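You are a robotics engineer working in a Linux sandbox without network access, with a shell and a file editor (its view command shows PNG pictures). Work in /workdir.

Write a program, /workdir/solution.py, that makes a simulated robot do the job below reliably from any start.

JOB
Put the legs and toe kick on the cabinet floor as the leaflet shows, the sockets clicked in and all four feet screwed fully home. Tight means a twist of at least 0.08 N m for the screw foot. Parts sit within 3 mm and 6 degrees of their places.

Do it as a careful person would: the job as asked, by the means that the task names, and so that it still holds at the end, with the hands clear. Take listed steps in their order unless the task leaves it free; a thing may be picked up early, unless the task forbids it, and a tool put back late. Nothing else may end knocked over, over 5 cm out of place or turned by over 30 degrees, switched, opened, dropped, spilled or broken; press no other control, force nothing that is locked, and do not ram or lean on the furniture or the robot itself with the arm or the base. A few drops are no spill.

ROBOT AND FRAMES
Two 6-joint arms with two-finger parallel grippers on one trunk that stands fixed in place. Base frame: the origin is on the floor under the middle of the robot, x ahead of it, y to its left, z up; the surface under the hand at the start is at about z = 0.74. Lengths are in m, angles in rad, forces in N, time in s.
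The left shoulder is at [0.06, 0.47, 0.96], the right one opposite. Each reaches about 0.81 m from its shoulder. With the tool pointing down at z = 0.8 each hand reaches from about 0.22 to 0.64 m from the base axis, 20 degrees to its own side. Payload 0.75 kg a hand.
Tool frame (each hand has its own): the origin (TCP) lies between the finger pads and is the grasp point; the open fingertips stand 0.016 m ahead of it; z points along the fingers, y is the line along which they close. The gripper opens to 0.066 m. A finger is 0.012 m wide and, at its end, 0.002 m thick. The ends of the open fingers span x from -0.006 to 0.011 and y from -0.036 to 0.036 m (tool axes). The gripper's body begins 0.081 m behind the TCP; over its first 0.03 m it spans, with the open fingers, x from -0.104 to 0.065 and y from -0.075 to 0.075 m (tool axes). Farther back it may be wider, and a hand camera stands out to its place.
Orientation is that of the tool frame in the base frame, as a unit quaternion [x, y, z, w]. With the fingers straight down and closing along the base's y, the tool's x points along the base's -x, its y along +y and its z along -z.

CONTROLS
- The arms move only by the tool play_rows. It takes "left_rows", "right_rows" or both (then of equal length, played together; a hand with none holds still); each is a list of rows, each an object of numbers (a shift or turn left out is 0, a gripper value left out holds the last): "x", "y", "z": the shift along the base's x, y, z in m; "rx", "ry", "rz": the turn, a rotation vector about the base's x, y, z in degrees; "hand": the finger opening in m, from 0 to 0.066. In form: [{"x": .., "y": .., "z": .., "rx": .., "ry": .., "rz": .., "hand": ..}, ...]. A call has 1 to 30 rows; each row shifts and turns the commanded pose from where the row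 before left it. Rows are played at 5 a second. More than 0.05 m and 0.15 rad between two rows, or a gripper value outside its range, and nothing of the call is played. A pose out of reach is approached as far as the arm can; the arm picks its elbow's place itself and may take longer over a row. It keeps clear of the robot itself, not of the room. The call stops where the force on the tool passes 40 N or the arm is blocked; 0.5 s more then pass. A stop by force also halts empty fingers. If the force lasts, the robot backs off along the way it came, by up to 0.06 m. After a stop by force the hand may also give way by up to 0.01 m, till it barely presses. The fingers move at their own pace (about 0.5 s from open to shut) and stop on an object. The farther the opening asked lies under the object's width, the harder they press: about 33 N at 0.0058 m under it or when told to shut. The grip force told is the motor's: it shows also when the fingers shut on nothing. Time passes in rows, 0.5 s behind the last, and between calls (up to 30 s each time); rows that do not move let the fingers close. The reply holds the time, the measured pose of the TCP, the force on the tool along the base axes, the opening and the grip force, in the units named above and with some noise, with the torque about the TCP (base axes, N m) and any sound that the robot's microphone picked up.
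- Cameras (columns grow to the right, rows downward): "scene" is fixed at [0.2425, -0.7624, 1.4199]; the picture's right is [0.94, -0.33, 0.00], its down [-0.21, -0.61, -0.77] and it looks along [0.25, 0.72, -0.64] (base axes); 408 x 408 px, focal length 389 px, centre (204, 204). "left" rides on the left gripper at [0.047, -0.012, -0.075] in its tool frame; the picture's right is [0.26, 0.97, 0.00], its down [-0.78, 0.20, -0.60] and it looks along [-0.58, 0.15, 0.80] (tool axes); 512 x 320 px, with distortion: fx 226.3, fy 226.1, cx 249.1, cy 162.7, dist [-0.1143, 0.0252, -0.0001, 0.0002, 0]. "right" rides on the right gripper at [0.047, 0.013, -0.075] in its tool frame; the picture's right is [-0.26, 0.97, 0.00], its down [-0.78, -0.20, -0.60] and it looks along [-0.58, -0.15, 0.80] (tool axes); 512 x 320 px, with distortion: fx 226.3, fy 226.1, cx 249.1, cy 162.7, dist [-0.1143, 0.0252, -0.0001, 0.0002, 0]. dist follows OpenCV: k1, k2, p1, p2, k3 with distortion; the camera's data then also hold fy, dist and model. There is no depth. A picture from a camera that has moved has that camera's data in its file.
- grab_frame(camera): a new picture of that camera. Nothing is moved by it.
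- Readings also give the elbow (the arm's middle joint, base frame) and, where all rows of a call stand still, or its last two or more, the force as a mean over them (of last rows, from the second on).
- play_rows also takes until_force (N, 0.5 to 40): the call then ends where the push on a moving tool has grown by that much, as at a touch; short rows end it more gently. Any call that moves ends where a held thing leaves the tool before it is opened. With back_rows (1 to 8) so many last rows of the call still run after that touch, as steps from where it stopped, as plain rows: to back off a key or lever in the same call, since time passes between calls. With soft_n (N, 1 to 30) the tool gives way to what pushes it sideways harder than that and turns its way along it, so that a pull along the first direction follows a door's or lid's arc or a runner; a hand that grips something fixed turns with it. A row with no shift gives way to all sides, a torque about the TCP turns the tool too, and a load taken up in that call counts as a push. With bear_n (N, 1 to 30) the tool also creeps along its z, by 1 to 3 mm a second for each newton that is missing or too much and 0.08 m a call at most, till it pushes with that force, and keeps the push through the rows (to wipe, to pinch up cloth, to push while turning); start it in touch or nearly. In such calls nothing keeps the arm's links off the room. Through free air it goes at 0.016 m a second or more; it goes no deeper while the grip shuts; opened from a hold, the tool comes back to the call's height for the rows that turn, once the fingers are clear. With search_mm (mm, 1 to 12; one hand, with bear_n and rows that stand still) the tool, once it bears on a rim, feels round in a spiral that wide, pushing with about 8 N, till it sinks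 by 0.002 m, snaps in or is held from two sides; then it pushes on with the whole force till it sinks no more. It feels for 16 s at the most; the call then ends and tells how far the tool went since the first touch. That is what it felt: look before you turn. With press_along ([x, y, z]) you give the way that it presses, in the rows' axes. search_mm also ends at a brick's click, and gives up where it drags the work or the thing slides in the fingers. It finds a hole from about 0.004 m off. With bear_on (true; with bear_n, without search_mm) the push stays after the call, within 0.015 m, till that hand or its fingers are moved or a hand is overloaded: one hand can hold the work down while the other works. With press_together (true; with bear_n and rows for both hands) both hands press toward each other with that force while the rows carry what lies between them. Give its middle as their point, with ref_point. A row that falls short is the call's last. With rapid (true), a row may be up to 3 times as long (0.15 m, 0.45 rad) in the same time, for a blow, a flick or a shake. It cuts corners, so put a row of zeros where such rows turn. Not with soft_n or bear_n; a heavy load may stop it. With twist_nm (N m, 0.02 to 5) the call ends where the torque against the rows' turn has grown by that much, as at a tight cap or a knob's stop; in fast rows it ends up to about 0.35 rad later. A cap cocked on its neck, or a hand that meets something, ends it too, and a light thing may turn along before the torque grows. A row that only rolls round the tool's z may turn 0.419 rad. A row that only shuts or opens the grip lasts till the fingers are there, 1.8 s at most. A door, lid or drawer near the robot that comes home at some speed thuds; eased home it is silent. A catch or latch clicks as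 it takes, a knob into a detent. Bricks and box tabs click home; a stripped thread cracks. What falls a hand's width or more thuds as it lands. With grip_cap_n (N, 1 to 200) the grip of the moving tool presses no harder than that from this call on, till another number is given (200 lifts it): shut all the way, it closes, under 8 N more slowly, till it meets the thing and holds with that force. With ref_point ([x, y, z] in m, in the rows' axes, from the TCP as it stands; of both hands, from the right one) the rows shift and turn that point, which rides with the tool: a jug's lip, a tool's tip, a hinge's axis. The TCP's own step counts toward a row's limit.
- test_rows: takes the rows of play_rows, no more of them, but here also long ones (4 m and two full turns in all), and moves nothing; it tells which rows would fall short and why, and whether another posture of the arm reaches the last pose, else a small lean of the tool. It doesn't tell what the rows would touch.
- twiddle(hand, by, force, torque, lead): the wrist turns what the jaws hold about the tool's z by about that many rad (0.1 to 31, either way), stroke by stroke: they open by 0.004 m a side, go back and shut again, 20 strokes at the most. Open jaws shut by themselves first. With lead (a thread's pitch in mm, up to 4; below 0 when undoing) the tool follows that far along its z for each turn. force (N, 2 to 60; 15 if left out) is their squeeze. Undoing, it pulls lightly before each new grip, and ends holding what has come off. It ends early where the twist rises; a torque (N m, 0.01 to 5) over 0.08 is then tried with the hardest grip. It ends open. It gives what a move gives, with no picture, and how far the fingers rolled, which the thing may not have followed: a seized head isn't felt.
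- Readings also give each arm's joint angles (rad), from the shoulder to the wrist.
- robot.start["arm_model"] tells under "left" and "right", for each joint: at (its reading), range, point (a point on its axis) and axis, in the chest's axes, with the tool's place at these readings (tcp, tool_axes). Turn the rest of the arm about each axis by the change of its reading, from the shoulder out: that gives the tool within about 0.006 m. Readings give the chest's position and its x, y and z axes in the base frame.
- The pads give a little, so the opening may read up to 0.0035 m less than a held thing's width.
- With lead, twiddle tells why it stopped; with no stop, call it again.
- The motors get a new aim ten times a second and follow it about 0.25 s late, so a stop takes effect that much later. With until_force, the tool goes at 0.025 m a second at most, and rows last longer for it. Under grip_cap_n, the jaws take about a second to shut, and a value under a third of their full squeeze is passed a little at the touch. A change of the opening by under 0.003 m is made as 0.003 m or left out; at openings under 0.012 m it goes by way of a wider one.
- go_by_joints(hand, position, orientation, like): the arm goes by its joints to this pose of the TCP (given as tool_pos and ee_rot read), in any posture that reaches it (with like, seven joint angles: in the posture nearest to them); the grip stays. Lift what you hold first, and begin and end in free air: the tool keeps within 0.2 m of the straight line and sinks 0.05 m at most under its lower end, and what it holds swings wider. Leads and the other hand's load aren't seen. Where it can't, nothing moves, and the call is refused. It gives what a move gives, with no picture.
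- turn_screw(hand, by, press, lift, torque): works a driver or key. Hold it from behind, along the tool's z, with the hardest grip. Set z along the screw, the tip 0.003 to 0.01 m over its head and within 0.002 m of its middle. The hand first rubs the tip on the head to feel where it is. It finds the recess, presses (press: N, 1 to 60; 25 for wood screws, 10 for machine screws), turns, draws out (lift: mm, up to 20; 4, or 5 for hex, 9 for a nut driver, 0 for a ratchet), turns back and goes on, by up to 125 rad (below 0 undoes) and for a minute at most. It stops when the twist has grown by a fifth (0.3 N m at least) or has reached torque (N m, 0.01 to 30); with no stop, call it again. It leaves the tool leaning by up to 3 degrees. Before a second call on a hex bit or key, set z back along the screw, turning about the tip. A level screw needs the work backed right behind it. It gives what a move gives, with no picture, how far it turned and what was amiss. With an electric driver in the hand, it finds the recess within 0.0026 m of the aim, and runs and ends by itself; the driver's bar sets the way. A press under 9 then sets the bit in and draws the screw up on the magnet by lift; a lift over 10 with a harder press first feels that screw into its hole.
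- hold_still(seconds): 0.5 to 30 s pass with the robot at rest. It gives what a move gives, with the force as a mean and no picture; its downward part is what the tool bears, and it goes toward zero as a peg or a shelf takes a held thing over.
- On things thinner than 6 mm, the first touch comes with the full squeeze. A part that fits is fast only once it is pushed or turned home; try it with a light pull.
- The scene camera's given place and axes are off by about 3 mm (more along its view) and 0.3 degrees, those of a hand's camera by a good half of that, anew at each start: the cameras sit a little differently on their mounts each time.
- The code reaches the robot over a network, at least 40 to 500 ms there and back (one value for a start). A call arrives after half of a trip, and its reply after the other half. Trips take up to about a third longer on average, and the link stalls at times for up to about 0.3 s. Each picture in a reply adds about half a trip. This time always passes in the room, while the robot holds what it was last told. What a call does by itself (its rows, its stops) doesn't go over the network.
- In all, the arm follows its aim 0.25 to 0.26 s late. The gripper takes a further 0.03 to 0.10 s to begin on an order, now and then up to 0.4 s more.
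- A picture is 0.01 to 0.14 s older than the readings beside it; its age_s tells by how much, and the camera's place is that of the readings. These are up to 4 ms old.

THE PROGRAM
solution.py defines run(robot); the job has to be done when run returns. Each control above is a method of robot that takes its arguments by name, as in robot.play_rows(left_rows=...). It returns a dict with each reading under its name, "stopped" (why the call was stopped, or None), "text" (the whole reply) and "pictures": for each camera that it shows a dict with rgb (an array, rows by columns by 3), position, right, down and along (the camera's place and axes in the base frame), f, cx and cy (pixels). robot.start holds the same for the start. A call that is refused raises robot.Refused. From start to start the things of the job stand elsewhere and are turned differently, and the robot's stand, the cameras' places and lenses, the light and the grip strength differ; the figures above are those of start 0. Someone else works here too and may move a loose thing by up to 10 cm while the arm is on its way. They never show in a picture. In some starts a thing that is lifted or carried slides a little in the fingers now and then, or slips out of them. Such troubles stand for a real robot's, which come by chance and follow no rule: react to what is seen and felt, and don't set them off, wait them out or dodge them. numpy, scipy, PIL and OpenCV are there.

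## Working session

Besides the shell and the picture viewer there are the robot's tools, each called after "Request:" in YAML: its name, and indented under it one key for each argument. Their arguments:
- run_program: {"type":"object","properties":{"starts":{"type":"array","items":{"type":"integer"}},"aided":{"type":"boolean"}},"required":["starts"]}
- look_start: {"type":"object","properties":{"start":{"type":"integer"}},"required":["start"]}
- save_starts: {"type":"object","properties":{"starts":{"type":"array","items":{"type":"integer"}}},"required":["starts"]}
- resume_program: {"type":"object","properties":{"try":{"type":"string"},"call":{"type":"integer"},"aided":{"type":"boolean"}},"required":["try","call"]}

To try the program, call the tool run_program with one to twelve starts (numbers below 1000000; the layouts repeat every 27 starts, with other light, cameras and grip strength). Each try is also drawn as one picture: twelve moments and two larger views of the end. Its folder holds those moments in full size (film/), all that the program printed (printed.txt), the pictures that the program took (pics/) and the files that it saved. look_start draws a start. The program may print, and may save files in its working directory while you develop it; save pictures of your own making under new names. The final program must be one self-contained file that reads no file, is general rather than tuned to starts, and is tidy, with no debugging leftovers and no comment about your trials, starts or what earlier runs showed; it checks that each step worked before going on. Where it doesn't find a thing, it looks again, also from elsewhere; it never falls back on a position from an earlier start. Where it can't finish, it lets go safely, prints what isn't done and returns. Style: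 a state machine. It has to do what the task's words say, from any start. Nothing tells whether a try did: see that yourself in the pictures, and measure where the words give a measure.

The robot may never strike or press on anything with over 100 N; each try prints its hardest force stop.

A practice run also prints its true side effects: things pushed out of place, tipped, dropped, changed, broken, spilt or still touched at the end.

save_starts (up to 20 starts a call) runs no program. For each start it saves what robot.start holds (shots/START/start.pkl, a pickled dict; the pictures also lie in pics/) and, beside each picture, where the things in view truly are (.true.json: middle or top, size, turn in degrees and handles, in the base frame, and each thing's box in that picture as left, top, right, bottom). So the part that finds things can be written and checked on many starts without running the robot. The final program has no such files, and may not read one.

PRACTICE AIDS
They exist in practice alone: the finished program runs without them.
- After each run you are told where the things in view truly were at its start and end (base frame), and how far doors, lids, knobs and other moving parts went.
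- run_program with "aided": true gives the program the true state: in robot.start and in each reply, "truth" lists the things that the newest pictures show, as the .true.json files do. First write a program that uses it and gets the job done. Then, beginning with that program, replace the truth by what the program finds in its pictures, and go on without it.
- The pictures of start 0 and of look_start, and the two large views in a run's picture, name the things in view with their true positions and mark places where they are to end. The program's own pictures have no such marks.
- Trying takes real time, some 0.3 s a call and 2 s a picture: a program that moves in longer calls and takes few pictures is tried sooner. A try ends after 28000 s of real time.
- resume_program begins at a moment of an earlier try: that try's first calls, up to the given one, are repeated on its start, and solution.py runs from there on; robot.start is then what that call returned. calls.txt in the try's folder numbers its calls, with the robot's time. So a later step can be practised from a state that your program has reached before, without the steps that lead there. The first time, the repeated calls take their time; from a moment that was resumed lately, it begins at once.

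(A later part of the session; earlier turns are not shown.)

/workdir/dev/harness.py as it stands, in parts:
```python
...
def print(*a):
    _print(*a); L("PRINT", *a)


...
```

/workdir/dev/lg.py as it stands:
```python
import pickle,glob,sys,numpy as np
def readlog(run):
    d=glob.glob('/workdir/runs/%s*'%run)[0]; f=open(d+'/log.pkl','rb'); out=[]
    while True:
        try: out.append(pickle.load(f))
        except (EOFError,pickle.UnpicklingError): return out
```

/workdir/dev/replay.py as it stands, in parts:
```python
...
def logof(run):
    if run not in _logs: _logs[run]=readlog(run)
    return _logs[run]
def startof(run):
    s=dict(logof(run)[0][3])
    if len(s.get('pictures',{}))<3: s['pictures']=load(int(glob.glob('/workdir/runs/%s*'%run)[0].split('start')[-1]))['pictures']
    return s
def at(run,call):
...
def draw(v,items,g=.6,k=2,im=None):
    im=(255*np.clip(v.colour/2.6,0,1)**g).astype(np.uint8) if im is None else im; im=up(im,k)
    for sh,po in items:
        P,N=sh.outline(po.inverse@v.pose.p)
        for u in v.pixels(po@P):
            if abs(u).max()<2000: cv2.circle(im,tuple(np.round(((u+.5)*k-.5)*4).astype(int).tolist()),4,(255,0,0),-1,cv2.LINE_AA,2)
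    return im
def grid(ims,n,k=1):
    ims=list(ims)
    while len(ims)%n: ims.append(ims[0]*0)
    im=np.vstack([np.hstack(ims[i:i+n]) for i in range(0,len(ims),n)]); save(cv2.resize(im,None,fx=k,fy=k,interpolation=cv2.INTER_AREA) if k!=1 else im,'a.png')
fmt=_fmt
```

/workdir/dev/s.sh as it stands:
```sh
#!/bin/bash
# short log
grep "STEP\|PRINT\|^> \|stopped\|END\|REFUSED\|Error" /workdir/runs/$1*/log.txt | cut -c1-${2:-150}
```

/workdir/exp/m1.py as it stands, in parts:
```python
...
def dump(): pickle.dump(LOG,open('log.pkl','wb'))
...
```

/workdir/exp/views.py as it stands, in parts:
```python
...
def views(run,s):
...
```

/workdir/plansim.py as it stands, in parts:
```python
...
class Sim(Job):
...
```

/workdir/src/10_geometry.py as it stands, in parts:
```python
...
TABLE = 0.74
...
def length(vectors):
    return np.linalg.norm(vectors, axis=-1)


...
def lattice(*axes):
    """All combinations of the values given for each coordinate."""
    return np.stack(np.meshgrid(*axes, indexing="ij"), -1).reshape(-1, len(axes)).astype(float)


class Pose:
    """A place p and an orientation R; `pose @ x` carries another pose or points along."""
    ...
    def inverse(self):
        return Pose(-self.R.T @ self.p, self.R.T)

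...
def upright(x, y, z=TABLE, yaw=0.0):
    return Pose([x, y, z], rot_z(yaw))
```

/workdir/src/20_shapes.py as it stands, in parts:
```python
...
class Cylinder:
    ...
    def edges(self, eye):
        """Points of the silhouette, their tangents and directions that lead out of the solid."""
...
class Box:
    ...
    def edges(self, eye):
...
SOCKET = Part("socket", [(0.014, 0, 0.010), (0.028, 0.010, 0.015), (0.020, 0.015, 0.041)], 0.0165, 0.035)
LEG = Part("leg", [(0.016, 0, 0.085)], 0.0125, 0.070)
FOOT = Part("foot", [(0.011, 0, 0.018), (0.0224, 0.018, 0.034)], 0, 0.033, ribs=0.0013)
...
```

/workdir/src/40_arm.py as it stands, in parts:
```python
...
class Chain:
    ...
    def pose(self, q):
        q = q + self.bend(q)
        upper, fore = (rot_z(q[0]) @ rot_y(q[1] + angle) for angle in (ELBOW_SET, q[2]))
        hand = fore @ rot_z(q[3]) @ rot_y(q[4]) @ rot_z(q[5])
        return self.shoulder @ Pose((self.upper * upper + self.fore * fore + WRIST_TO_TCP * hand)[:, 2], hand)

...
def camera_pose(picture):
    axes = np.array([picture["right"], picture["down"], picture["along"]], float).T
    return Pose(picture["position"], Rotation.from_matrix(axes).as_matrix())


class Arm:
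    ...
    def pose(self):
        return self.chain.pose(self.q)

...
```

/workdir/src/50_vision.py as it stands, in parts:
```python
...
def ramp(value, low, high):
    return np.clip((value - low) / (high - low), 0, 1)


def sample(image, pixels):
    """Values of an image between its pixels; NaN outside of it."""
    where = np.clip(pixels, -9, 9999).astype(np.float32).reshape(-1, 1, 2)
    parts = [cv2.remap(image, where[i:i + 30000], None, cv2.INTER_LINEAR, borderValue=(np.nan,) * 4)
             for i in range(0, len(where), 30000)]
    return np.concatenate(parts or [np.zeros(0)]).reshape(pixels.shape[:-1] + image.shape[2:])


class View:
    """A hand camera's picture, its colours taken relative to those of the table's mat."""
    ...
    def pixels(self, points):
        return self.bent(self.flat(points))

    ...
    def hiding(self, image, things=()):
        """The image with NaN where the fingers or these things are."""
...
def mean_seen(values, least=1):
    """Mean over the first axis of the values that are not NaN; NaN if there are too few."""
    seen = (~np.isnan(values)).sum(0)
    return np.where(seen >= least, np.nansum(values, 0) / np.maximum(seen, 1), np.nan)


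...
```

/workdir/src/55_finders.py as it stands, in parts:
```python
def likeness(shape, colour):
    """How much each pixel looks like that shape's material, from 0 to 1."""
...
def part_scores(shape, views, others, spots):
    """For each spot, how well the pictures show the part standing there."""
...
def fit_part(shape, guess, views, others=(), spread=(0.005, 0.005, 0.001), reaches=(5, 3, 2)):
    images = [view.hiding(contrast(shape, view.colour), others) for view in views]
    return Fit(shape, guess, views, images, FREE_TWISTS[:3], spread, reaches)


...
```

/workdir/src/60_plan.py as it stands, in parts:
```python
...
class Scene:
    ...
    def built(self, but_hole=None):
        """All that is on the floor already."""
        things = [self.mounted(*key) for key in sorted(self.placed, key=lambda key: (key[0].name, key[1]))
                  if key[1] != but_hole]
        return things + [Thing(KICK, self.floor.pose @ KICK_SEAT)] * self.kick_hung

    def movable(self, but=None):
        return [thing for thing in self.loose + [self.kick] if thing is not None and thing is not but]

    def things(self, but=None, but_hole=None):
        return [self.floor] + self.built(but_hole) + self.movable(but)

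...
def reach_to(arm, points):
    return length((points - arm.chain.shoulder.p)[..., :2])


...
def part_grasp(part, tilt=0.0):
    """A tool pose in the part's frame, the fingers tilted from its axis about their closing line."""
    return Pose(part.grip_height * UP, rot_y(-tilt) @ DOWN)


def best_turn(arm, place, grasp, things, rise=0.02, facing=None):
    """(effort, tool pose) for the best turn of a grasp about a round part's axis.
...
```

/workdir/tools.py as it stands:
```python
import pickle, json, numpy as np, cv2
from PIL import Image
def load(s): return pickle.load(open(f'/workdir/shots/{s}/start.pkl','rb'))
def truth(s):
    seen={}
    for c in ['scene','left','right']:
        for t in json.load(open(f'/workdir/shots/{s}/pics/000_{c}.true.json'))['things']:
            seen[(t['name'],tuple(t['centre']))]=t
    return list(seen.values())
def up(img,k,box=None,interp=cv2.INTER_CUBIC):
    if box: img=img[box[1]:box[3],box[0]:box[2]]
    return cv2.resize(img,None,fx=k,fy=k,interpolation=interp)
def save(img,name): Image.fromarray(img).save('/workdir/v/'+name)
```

```bash
cd /workdir; python - <<'E'
from tools import *
ims=[load(s)['pictures']['scene']['rgb'] for s in (0,2,4,17,24,26)]
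ims=[up((255*(i/255.)**.7).astype(np.uint8),1.3) for i in ims]
save(np.vstack([np.hstack(ims[:3]),np.hstack(ims[3:])]),'a.png')
E
```

```text
(no output)
```

View /workdir/v/a.png

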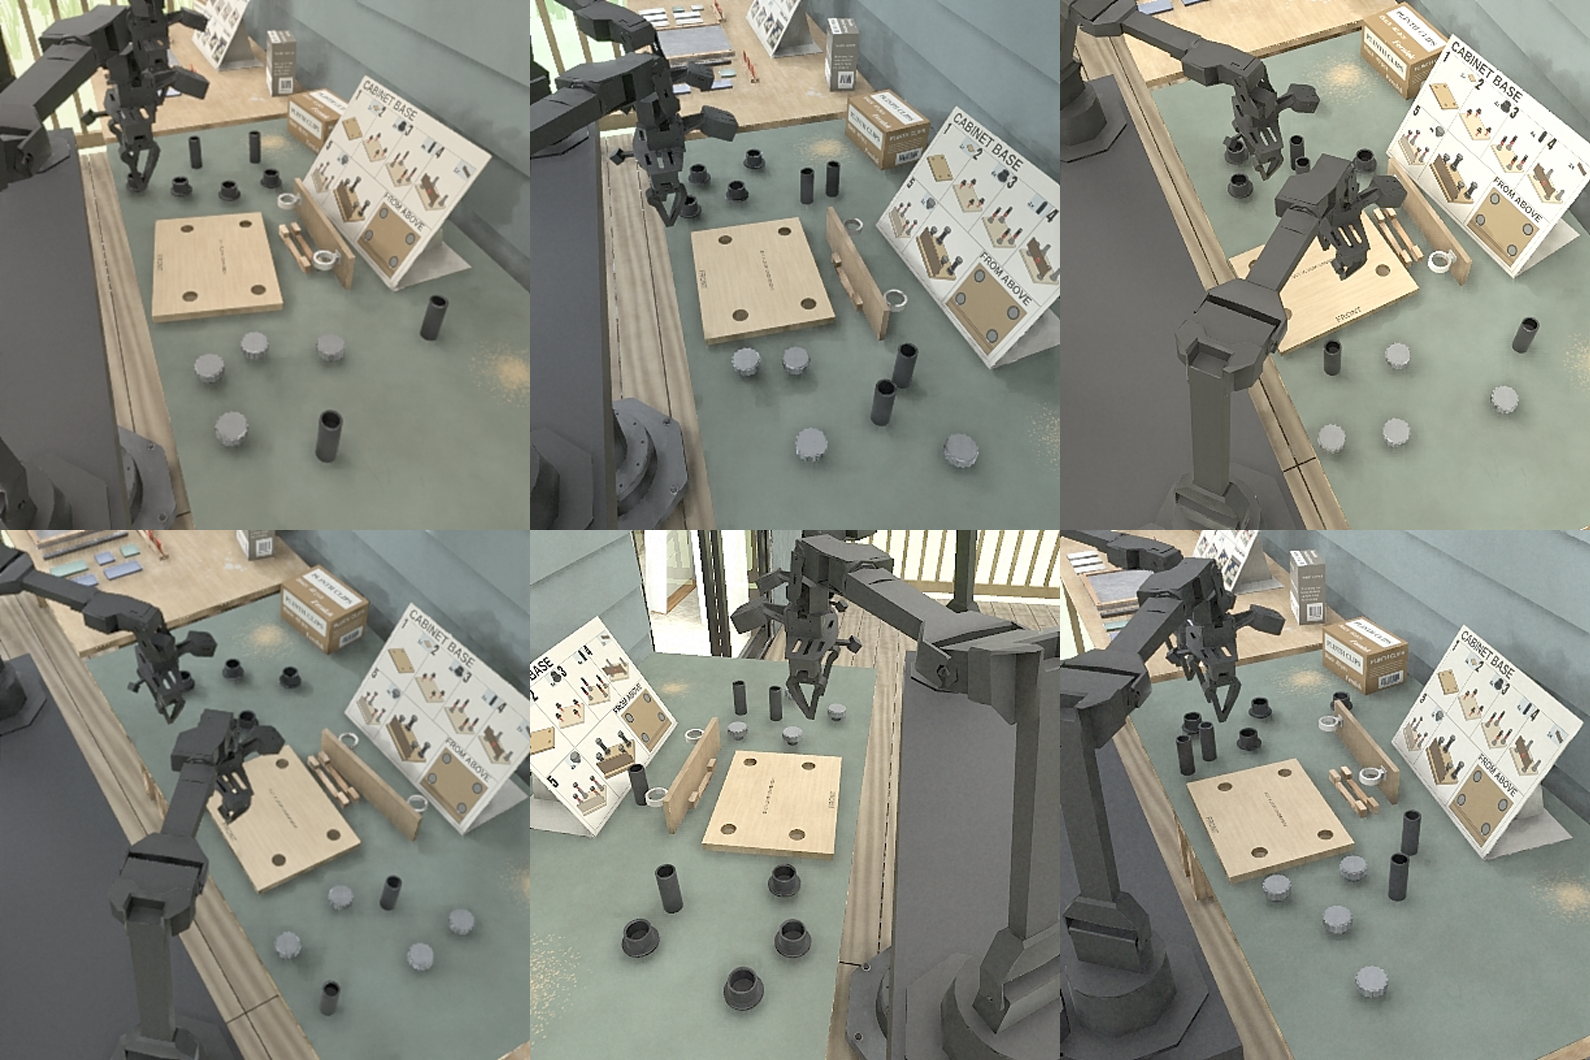

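```bash
cd /workdir; cat > /tmp/t.py <<'E'
exec(open('/workdir/dev/replay.py').read())
ims=[]
for s in (0,2,3,5,6,7):
    run='033_start%d'%s
    job,_=at(run,78); views=[]
    class R: start=startof(run)
    for name,n,k,r in logof(run)[1:]:
        if n>77: break
        if name=='grab_frame': views.append(View(job.arms[k['camera']=='right'],r['pictures'][k['camera']]))
    xs,ys=np.arange(0.1,0.9,0.003),np.arange(-0.7,0.7,0.003)
    spots=lattice(xs,ys,[TABLE])
    def matness(c):
        g=c[...,1]+.01
        return ramp(-abs(c[...,0]/g-1),-.1,-.05)*ramp(-abs(c[...,2]/g-1),-.1,-.05)*ramp(g,.4,.55)
    a=np.array([sample(v.hiding(matness(v.colour)),v.pixels(spots)) for v in views])
    m=mean_seen(a).reshape(len(xs),len(ys))
    prof=mean_seen(m.T[abs(ys)<.55])
    print(s,np.round(prof[20:90:2]*10).astype(int), xs[np.argmax(prof>.3)], job.scene.floor.pose.p)
    ims.append((np.nan_to_num(m,nan=.3)[::-1,::-1]*255).astype(np.uint8))
grid(ims,3)
E
python /tmp/t.py
```

```text
0 [ 0  0  0  0  0  0  0  0  0  0  0  0  0  0  0  2  9 10  9  9  8  8  7  7  6  6  6  5  6  6  6  7  7  7  7] 0.2530000000000001 [0.4 0.  0.7]
2 [ 0  0  0  0  0  0  0  0  0  0  0  0  0  0  0  0  0  0  0  0  0  0  0  1  8 10 10 10 10  9  8  7  6  6  6] 0.30100000000000016 [ 0.5 -0.1  0.7]
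3 [ 0  0  0  0  0  0  0  0  0  0  0  0  0  0  0  2 10 10  9  8  7  7  7  7  6  6  6  5  4  5  5  5  6  6  6] 0.2530000000000001 [0.4 0.  0.7]
5 [ 0  0  0  0  0  0  0  0  0  0  0  0  0  0  0  0  1 10 10 10 10 10  9  8  8  7  7  7  7  7  7  6  6  6  6] 0.2590000000000001 [ 0.4 -0.   0.7]
6 [ 0  0  0  0  0  0  0  0  0  0  0  0  0  0  0  0  9 10 10 10  9  8  7  6  7  7  7  7  7  7  6  6  6  6  6] 0.2560000000000001 [ 0.4 -0.1  0.7]
7 [0 0 0 0 0 0 0 0 0 0 0 0 0 0 0 9 9 9 9 9 9 8 7 6 6 6 6 6 6 6 6 6 6 6 6] 0.24700000000000014 [ 0.4 -0.2  0.7]
```

View /workdir/v/a.png

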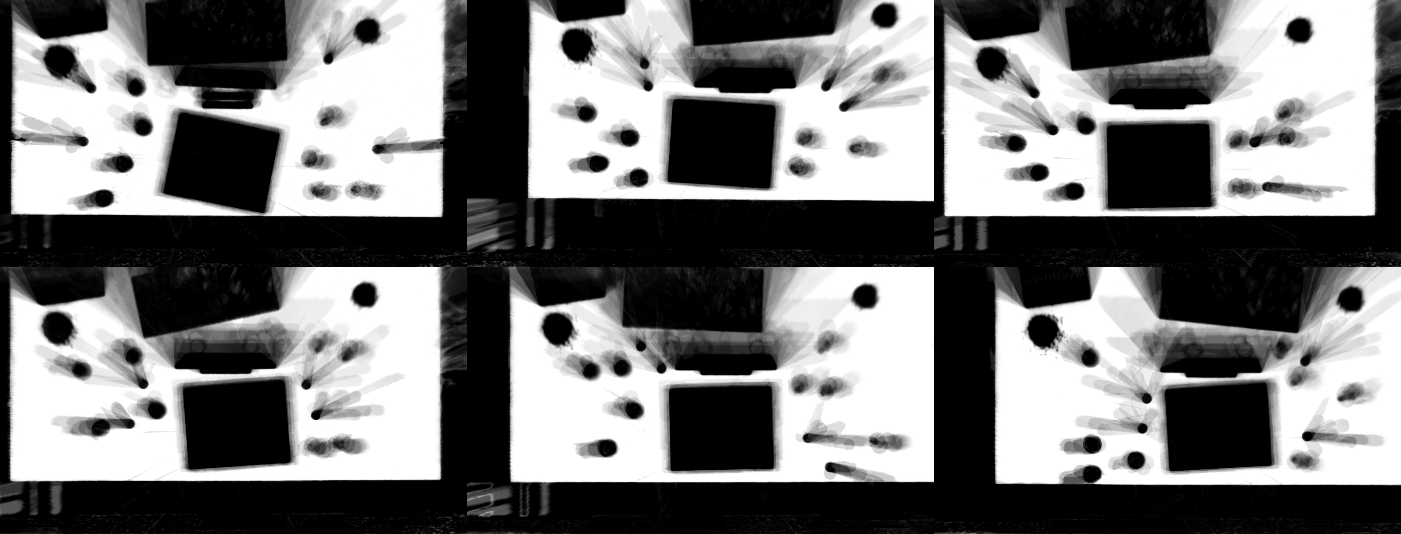

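```bash
cd /workdir; cat > /tmp/t.py <<'E'
exec(open('/workdir/dev/replay.py').read())
ims=[]
for run,n,sh,p in (('033_start0',198,SOCKET,(.3045,.386,.7395)),('033_start3',800,FOOT,(.33,0,.758))):
    job,v=at(run,n); sc=job.scene
    th=min(sc.loose,key=lambda t:length(t.pose.p-p)); print(v.n,fmt(th),[t['centre'] for t in v.truth if length(np.array(t['centre'][:2])-p[:2])<.1])
    others=sc.built()+sc.movable(but=th)
    spots = th.pose.p + lattice(*[np.arange(-0.024, 0.025, 0.002)] * 2, [0])
    s=part_scores(sh,[v],others,spots); print(s.max(),spots[s.argmax()]*1e3, v.arm.mat)
    f=fit_part(sh,Pose(spots[s.argmax()]),[v],others); print(fmt(f))
    ims.append(draw(v,[(sh,th.pose)],k=1))
    l=v.hiding(likeness(sh,v.colour),others); ims.append(np.dstack([(np.nan_to_num(l,nan=.3)*255).astype(np.uint8)]*3))
grid(ims,2,1.4)
E
python /tmp/t.py; grep -B12 "out of reach" runs/033_start0/log.txt | head -30 | cut -c1-150
```

```text
198 socket@<[304.5 386.  739.5] y0.0 l0.0> [[0.313, 0.475, 0.76]]
0.0 [280.5 362.  739.5] [ 97.7 102.4  88.7]
<[281.6 361.8 739.5] y0.0 l0.0> share 0.00 n 0
800 foot@<[330.   0. 758.] y0.0 l0.0> [[0.366, 0.001, 0.749], [0.306, -0.007, 0.799], [0.328, -0.002, 0.775]]
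0.3777677248758364 [326.   2. 758.] [92.5 98.5 84.8]
<[326.7   0.9 756.3] y0.0 l0.0> share 0.82 n 47
> pick R socket@<[300. -30. 758.] y0.0 l0.0> <[300. -30. 793.] y-120.0 l0.0> #114
  #115 t355 l 30  p [ 293.4  423.8 1020.4] F [12.6 -3.2  5.6] M [-2. 48.  2.] o65.8 
  #116 t357 l 4  p [ 293.1  424.  1020.8] F [ 8.9 -2.9  1.3] M [-6. 12.  1.] o65.8 
  #117 t364 r 28  p [300.3 -24.  851.3] F [3.1 4.5 6.3] M [-32.  16.   3.] o66.1 
  =fit_part#118 <[300.6 -30.4 757. ] y0.0 l0.0> share 0.72 n 65
  > approach R <[300.6 -30.4 792. ] y-120.0 l0.0> #118
    #119 t366 r 4  p [298.7 -24.  806.8] F [2.2 4.8 5.2] M [-33.  14.   8.] o66.1 
    #120 t368 r 5  p [297.8 -24.2 791.8] F [1.7 3.7 4.5] M [-33.  10.   6.] o66.1 
    =settle#120 1.0
  #121 t369 r 4  p [297.7 -24.5 791.4] F [ -5.6 -10.5   4.2] M [ 31. -15.   0.] o39.5 
  #122 t371 r 3  p [296.9 -26.1 807.7] F [-0.6 -3.2 -8.5] M [ 35. -15.  -4.] o39.5 
> insert R 1 #122
PRINT SOCKETS: the seat of a socket is out of reach
```

View /workdir/v/a.png

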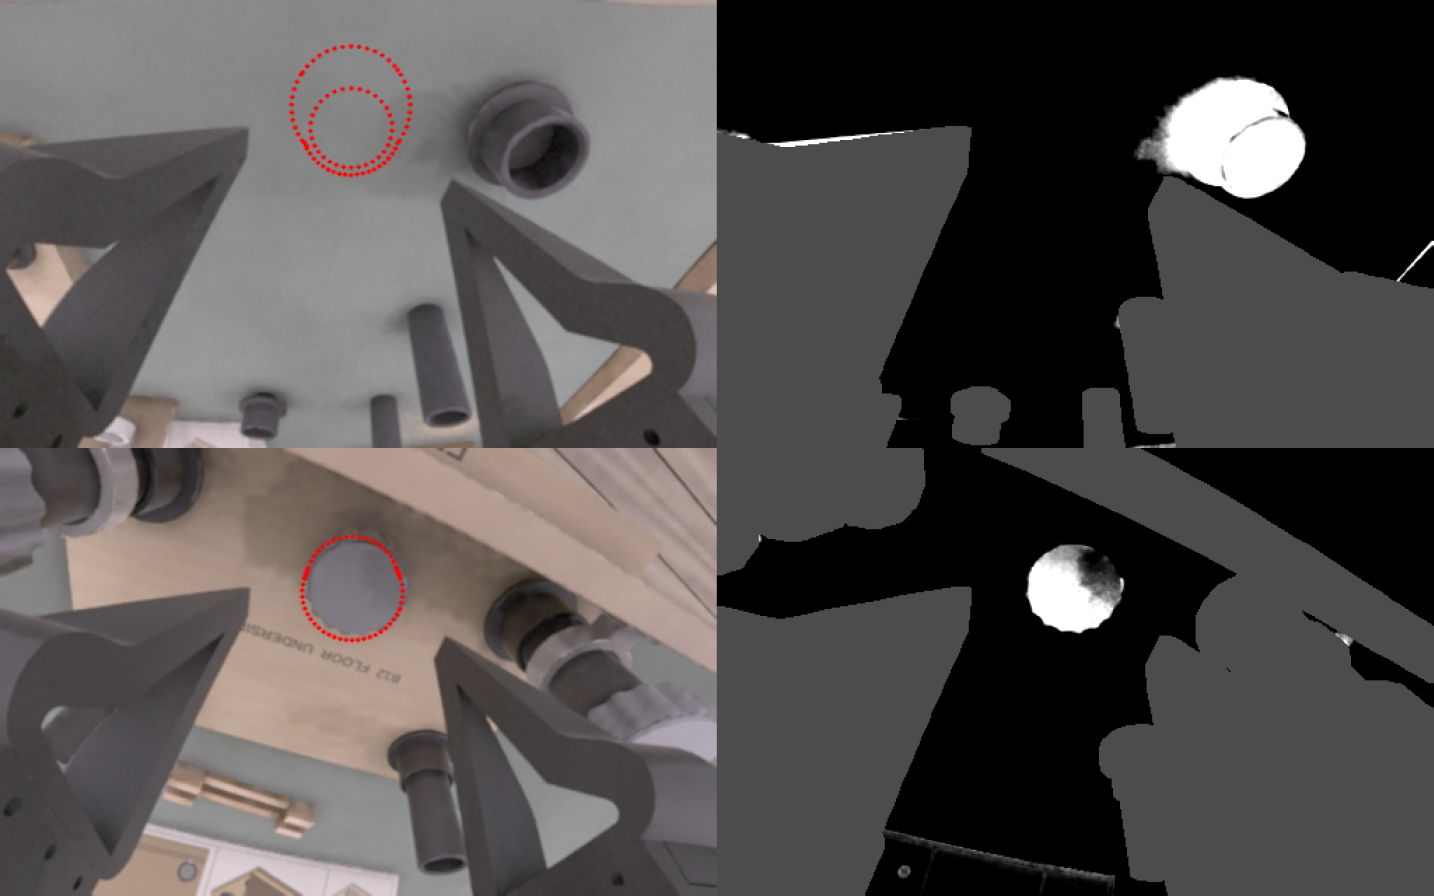

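```bash
cd /workdir; cat > /tmp/t.py <<'E'
import sys; sys.path[:0]=['/workdir/dev','/workdir']
from lg import *
import numpy as np
for run,p in (('033_start0',(.31,.43)),('033_start2',(.37,.2))):
    last=None
    for name,n,k,r in readlog(run):
        if n>200: break
        if r.get('truth'):
            c=[(t['name'][-4:],t['centre']) for t in r['truth'] if np.hypot(t['centre'][0]-p[0],t['centre'][1]-p[1])<.08]
            if c and c!=last: print(run,n,c); last=c
            elif c: print(n,end=' ')
E
python /tmp/t.py; cat runs/033_start0/calls.txt | sed -n 190,200p | cut -c1-200; sed -n '/^> pick.*#76[0-9]/,/PRINT/p' runs/033_start7/log.txt | cut -c1-150;  dev/s.sh 033_start6 | head -40
```

```text
033_start0 0 [('cket', [0.302, 0.388, 0.76])]
1 2 3 4 5 6 7 8 9 10 11 12 13 14 15 16 17 18 19 20 21 22 23 24 25 26 27 28 29 30 31 32 33 34 35 36 37 38 39 40 41 42 43 44 45 46 47 48 49 50 51 52 53 54 55 56 57 58 59 60 61 62 63 64 65 66 67 68 69 70 71 72 73 74 75 76 77 78 79 80 81 82 83 84 85 86 87 88 89 90 91 92 93 94 95 96 97 98 99 100 101 102 103 104 105 106 107 108 109 110 111 112 113 114 115 116 117 118 119 120 121 122 123 124 125 126 127 128 129 130 131 132 133 134 135 136 137 138 139 140 141 142 143 144 145 146 147 148 149 150 151 152 153 154 155 156 157 158 159 160 161 162 163 164 165 166 167 168 169 170 171 172 173 174 175 176 177 178 179 180 181 182 183 184 185 186 187 188 189 190 191 192 193 194 195 196 033_start0 197 [('cket', [0.31, 0.451, 0.761])]
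033_start0 198 [('cket', [0.313, 0.475, 0.76])]
199 200 033_start2 0 [('cket', [0.363, 0.185, 0.76])]
1 2 3 4 5 6 7 8 9 10 11 12 13 14 15 16 17 18 19 20 21 22 23 24 25 26 27 28 29 30 31 32 33 34 35 36 37 38 39 40 41 42 43 44 45 46 47 48 49 50 51 52 53 54 55 56 57 58 59 60 61 62 63 64 65 66 67 68 69 70 71 72 73 74 75 76 77 033_start2 78 [('cket', [0.381, 0.238, 0.76])]
79 80 81 82 83 84 85 86 87 88 89 90 91 92 93 94 95 96 97 98 99 100 101 102 103 104 105 106 107 108 109 110 111 112 113 114 115 116 117 118 119 120 121 122 123 124 125 126 127 128 129 130 131 132 133 134 135 136 137 138 033_start2 139 [('cket', [0.38, 0.237, 0.761])]
033_start2 140 [('cket', [0.378, 0.239, 0.776])]
190 544.1 s play_rows
191 545.9 s play_rows
192 547.8 s play_rows
193 549.5 s play_rows
194 551.4 s play_rows
195 551.8 s grab_frame
196 558.3 s play_rows
197 563.4 s play_rows
198 563.8 s grab_frame
199 565.7 s play_rows
200 567.7 s play_rows
> pick R foot@<[ 634.9 -337.7  740.2] y0.0 l0.0> <[ 634.9 -337.7  773.2] y-165.0 l15.0> #762
  #763 t1872 r 30  p [ 626.5 -338.5  867.5] F [-19.   -4.8   1.4] M [-2. 44. -2.] o66.0 
  #764 t1874 r 5  p [ 628.1 -338.9  831.1] F [3.5 0.3 4.8] M [-3. 42.  2.] o66.0 
  =fit_part#765 <[ 634.2 -336.7  740.3] y0.0 l0.0> share 0.82 n 47
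  > approach R <[ 634.2 -336.7  773.3] y-165.0 l15.0> #765
    #766 t1876 r 4  p [ 636.1 -337.   785.3] F [-19.1  -5.3   5.5] M [-5. 44.  2.] o66.0 
    #767 t1878 r 4  p [ 640.8 -334.2  776.1] F [-20.3  -4.4   4.8] M [-10.  35.  -2.] o66.0 
    =settle#767 0.7
  #768 t1879 r 4  p [ 641.1 -333.   776.2] F [-18.4  -4.8   4.1] M [ 2. 25. -2.] o0.0 
PRINT FEET: the right hand missed the foot
STEP CALIBRATE call 0 t0 cpu0
> take_stock [16] #46
STEP SOCKETS call 76 t243 cpu9
> pick L socket@<[464.3 195.  739.8] y0.0 l0.0> <[464.3 195.  774.8] y150.0 l0.0> #76
> insert L 0 #83
PRINT SOCKETS: the seat of a socket is out of reach
STEP RECOVER call 83 t261 cpu9
> set_down L <[464.5 194.3 774.2] y150.0 l0.0> <[464.5 194.3 739.2] y0.0 l0.0> #85
> take_stock #94
STEP SOCKETS call 122 t362 cpu12
> pick L socket@<[464.8 195.7 740.3] y0.0 l0.0> <[464.8 195.7 775.3] y150.0 l0.0> #122
> insert L 0 #132
STEP SOCKETS call 146 t409 cpu12
> pick L socket@<[589.  231.4 739.7] y0.0 l0.0> <[589.  231.4 774.7] y165.0 l15.0> #146
PRINT SOCKETS: the left hand missed the socket
STEP RECOVER call 153 t422 cpu12
> take_stock #157
STEP SOCKETS call 185 t514 cpu15
> pick L socket@<[590.  230.9 738.9] y0.0 l0.0> <[590.  230.9 773.9] y165.0 l15.0> #185
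> set_down L <[330. -45. 793.] y120.0 l15.0> <[330. -45. 758.] y0.0 l0.0> #193
STEP SOCKETS call 201 t552 cpu15
> pick R socket@<[330. -45. 758.] y0.0 l0.0> <[330. -45. 793.] y-120.0 l0.0> #201
PRINT SOCKETS: the right hand missed the socket
STEP RECOVER call 208 t570 cpu15
> take_stock #212
STEP SOCKETS call 240 t662 cpu17
> pick R socket@<[332.3 -47.1 758.1] y0.0 l0.0> <[332.3 -47.1 793.1] y-120.0 l0.0> #240
PRINT SOCKETS: the right hand missed the socket
STEP RECOVER call 247 t683 cpu18
END call 247 t683 cpu18
```

```bash
cd /workdir; cat > /tmp/t.py <<'E'
exec(open('/workdir/dev/replay.py').read())
import json
E={}
for n in range(27):
    pic=load(n)['pictures']['scene']; cam=camera_pose(pic)
    xs,ys=np.arange(0.15,0.9,0.004),np.arange(-0.75,0.75,0.004)
    l=cam.inverse@lattice(xs,ys,[TABLE]); px=l[:,:2]/l[:,2:]*pic['f']+[pic['cx']-.5,pic['cy']-.5]
    c=sample(cv2.GaussianBlur(pic['rgb'].astype(np.float32),(0,0),1),px).reshape(len(xs),len(ys),3)
    g=c[...,1]+.01; red=c[...,0]/g; ref=np.nanpercentile(red[(xs>.33)&(xs<.6)][:,abs(ys)<.5],25)
    m=np.where(np.isnan(g),np.nan,(abs(red-ref)<.04)&(g>60))
    prof=mean_seen(m.T[abs(ys)<.5]); e=xs[np.argmax(prof>.25)]; E[n]=float(e)
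    T=truth(n); f=[t for t in T if t['name']=='cabinet floor'][0]; k=[t for t in T if t['name']=='toe kick'][0]
    p=upright(*k['centre'][:2],yaw=np.radians(k['yaw']))@Pose([0,-.026,0])
    print(n,'edge %.3f'%e,'floor',f['centre'][:2],f['yaw'],'kick',np.round(p.p[:2]*1e3),k['yaw'],'reach %.3f'%min(np.hypot(p.p[0]-.06,p.p[1]-s*.47) for s in(1,-1)))
json.dump(E,open('/workdir/dev/edges.json','w'))
E
python /tmp/t.py; python plansim.py 0 4 17 26 24 8 12 21
```

```text
0 edge 0.258 floor [0.408, 0.037] -101.0 kick [643.  26.] 88.0 reach 0.733
1 edge 0.254 floor [0.411, 0.032] -94.0 kick [595.  20.] -90.0 reach 0.699
2 edge 0.306 floor [0.465, -0.06] -93.0 kick [ 645. -130.] -90.0 reach 0.677
3 edge 0.270 floor [0.399, 0.023] -89.0 kick [595.  20.] -90.0 reach 0.699
4 edge 0.254 floor [0.411, -0.057] 4.0 kick [655. -37.] 92.0 reach 0.736
5 edge 0.250 floor [0.417, -0.014] -86.0 kick [595.  20.] -90.0 reach 0.699
6 edge 0.250 floor [0.41, -0.066] -89.0 kick [595. -80.] -90.0 reach 0.662
7 edge 0.258 floor [0.421, -0.152] -87.0 kick [ 595. -130.] -90.0 reach 0.634
8 edge 0.306 floor [0.462, 0.031] -90.0 kick [688. 111.] 98.0 reach 0.723
9 edge 0.262 floor [0.425, -0.055] -88.0 kick [595. -80.] -90.0 reach 0.662
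10 edge 0.302 floor [0.47, 0.07] -90.0 kick [645.  70.] -90.0 reach 0.709
11 edge 0.266 floor [0.416, -0.05] -87.0 kick [595. -80.] -90.0 reach 0.662
12 edge 0.258 floor [0.402, 0.027] -91.0 kick [561.  -8.] -90.0 reach 0.682
13 edge 0.246 floor [0.423, 0.09] -84.0 kick [595.  70.] -90.0 reach 0.668
14 edge 0.250 floor [0.416, -0.041] -93.0 kick [595. -30.] -90.0 reach 0.693
15 edge 0.306 floor [0.47, -0.055] -101.0 kick [645. -80.] -90.0 reach 0.703
16 edge 0.254 floor [0.426, -0.073] -89.0 kick [595. -80.] -90.0 reach 0.662
17 edge 0.310 floor [0.485, -0.049] -91.0 kick [690. -96.] -83.0 reach 0.733
18 edge 0.254 floor [0.421, -0.095] -96.0 kick [637. 189.] -107.0 reach 0.642
19 edge 0.246 floor [0.391, -0.079] -90.0 kick [595. -80.] -90.0 reach 0.662
20 edge 0.250 floor [0.42, -0.08] -90.0 kick [595. -80.] -90.0 reach 0.662
21 edge 0.210 floor [0.344, -0.004] -87.0 kick [637. -41.] 93.0 reach 0.719
22 edge 0.254 floor [0.413, -0.048] -94.0 kick [595. -80.] -90.0 reach 0.662
23 edge 0.262 floor [0.399, -0.019] -94.0 kick [595.  20.] -90.0 reach 0.699
24 edge 0.254 floor [0.413, -0.007] -86.0 kick [595. -30.] -90.0 reach 0.693
25 edge 0.258 floor [0.412, -0.08] -2.0 kick [595. -30.] -90.0 reach 0.693
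26 edge 0.254 floor [0.406, -0.077] -92.0 kick [665.   9.] 87.0 reach 0.761
0 8s Ls.2 Ls.0 Ls15>(32,-1) Rs.1 Ls>(32,2) Rs.3 Ll.0 Ll.2 Rl.3 Rl35>(48,-19) Rl.1 LKICK[s60 t-39 l-18 camup]>(57,36,75) LKICK[s0 t0 l0 ]HUNG Rf.3 Rf.1 Rf25>(39,6) Lf.0 Rf25>(39,6) Lf.2
KICK: the toe kick cannot be brought into reach
4 9s Ls.2 Ls15>(33,-6) Rs.0 Rl>(51,-24) RFLOOR(36,-4,-79) Ls>(27,-1) Rs.1 Ls>(27,-1) Rs.3 Ll.2 Rl.3 Ll.0 Rl25>(35,-6) Rl.1 FAIL
KICK: the toe kick cannot be brought into reach
17 8s Ls.0 Ls35>(27,-1) Rs.1 LFLOOR(35,-3,-90) Ls.2 Ls>(27,-1) Rs.3 Ll.2 Ll.0 Rl.3 Rl.1 FAIL
KICK: the toe kick cannot be brought into reach
26 7s Ls.0 Ls15>(32,-3) Rs.1 Ls15>(31,-3) Rs.3 LFLOOR(35,-5,-80) Ls45>(36,6) Ls.2 Ll.0 Ll.2 Rl.3 Rl.1 FAIL
LEGS: no leg can be reached
24 2s Ls.0 Ls.2 Ls>(33,0) Rs.1 LFLOOR(36,0,-90) Ls>(27,-1) Rs.3 Ll.2 Rl.3 Rl.1 FAIL
8 8s Ls.0 Ls>(27,-1) Rs.1 RFLOOR(35,2,-90) Ls.2 Ls>(27,-1) Rs.3 Rl.3 Ll.2 Ll.0 Rl15>(27,-1) Rl.1 LKICK[s30 t-39 l-18 camup]>(55,21,90) LKICK[s0 t0 l0 ]HUNG Rf.3 Rf.1 Rf>(32,2) Lf.0 Rf>(32,2) Lf.2
12 7s Ls.0 Ls.2 Ls15>(32,-3) Rs.1 RFLOOR(36,0,-90) Ls>(27,-1) Rs.3 Ll.2 Rl.3 Ll.0 Ll15>(27,-1) Rl.1 RKICK[s60 t-39 l0 camup]>(58,-33,-90) RKICK[s0 t0 l0 ]HUNG Rf.3 Rf.1 Rf>(33,0) Lf.0 Rf>(33,0) Lf.2
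21 5s Ls.0 Ls.2 Ls>(27,-1) Rs.1 Ls>(27,-1) Rs.3 Ll.2 Rl.1 Rl.3 Ll.0 RKICK[s-60 t29 l-20 camup]>(58,-33,90) RKICK[s0 t0 l0 ]HUNG Rf.3 Rf.1 Rf15>(32,2) Lf.0 Rf>(32,0) Lf.2
```

```bash
cd /workdir; cat > /tmp/t.py <<'E'
from plansim import *
import plansim
for n in range(27):
    j=Sim(n); sc=j.scene
    far=[(t.shape.name,np.round(t.pose.p[:2],3),round(min(reach_to(a,t.pose.p) for a in j.arms),3)) for t in sc.loose if min(reach_to(a,t.pose.p) for a in j.arms)>.66]
    if far: print(n,far)
j=Sim(24); j.MOST_STEPS=45; j.run(); sc=j.scene
t=[t for t in sc.loose if t.shape is LEG][0]; print(t.pose.p)
for tilt in (45,55,62,70,76,82):
  for a in j.arms:
    g=part_grasp(LEG,np.radians(tilt))
    print(tilt,a.name,[best_turn(a,t.pose,g,th)[0] for th in ([],[sc.floor],[sc.floor]+sc.built(),sc.things(but=t))])
E
PYTHONPATH=. python /tmp/t.py
```

```text
Traceback (most recent call last):
  File "/tmp/t.py", line 1, in <module>
    from plansim import *
  File "/workdir/plansim.py", line 2, in <module>
    from tools import *
  File "/workdir/tools.py", line 1, in <module>
    import pickle, json, numpy as np, cv2
ModuleNotFoundError: No module named 'cv2'
```

```bash
cd /workdir; echo $PYTHONPATH; sed -i '1i import sys; sys.path.insert(0,"/workdir")' /tmp/t.py; python /tmp/t.py
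```

```text
0 [('leg', array([ 0.721, -0.28 ]), np.float64(0.688))]
1 [('leg', array([0.7  , 0.186]), np.float64(0.7))]
2 [('leg', array([0.705, 0.171]), np.float64(0.711))]
6 [('leg', array([0.659, 0.175]), np.float64(0.668))]
10 [('leg', array([ 0.633, -0.119]), np.float64(0.672))]
11 [('leg', array([ 0.688, -0.146]), np.float64(0.707)), ('socket', array([0.663, 0.132]), np.float64(0.691))]
16 [('leg', array([ 0.745, -0.327]), np.float64(0.7))]
17 [('socket', array([0.722, 0.288]), np.float64(0.687))]
24 [('leg', array([0.688, 0.039]), np.float64(0.762))]
26 [('socket', array([0.724, 0.242]), np.float64(0.702))]
LEGS: no leg can be reached
[0.688 0.039 0.74 ]
45 left [inf, inf, inf, inf]
45 right [inf, inf, inf, inf]
55 left [inf, inf, inf, inf]
55 right [inf, inf, inf, inf]
62 left [inf, inf, inf, inf]
62 right [inf, inf, inf, inf]
70 left [inf, inf, inf, inf]
70 right [inf, inf, inf, inf]
76 left [inf, inf, inf, inf]
76 right [inf, inf, inf, inf]
82 left [inf, inf, inf, inf]
82 right [inf, inf, inf, inf]
```

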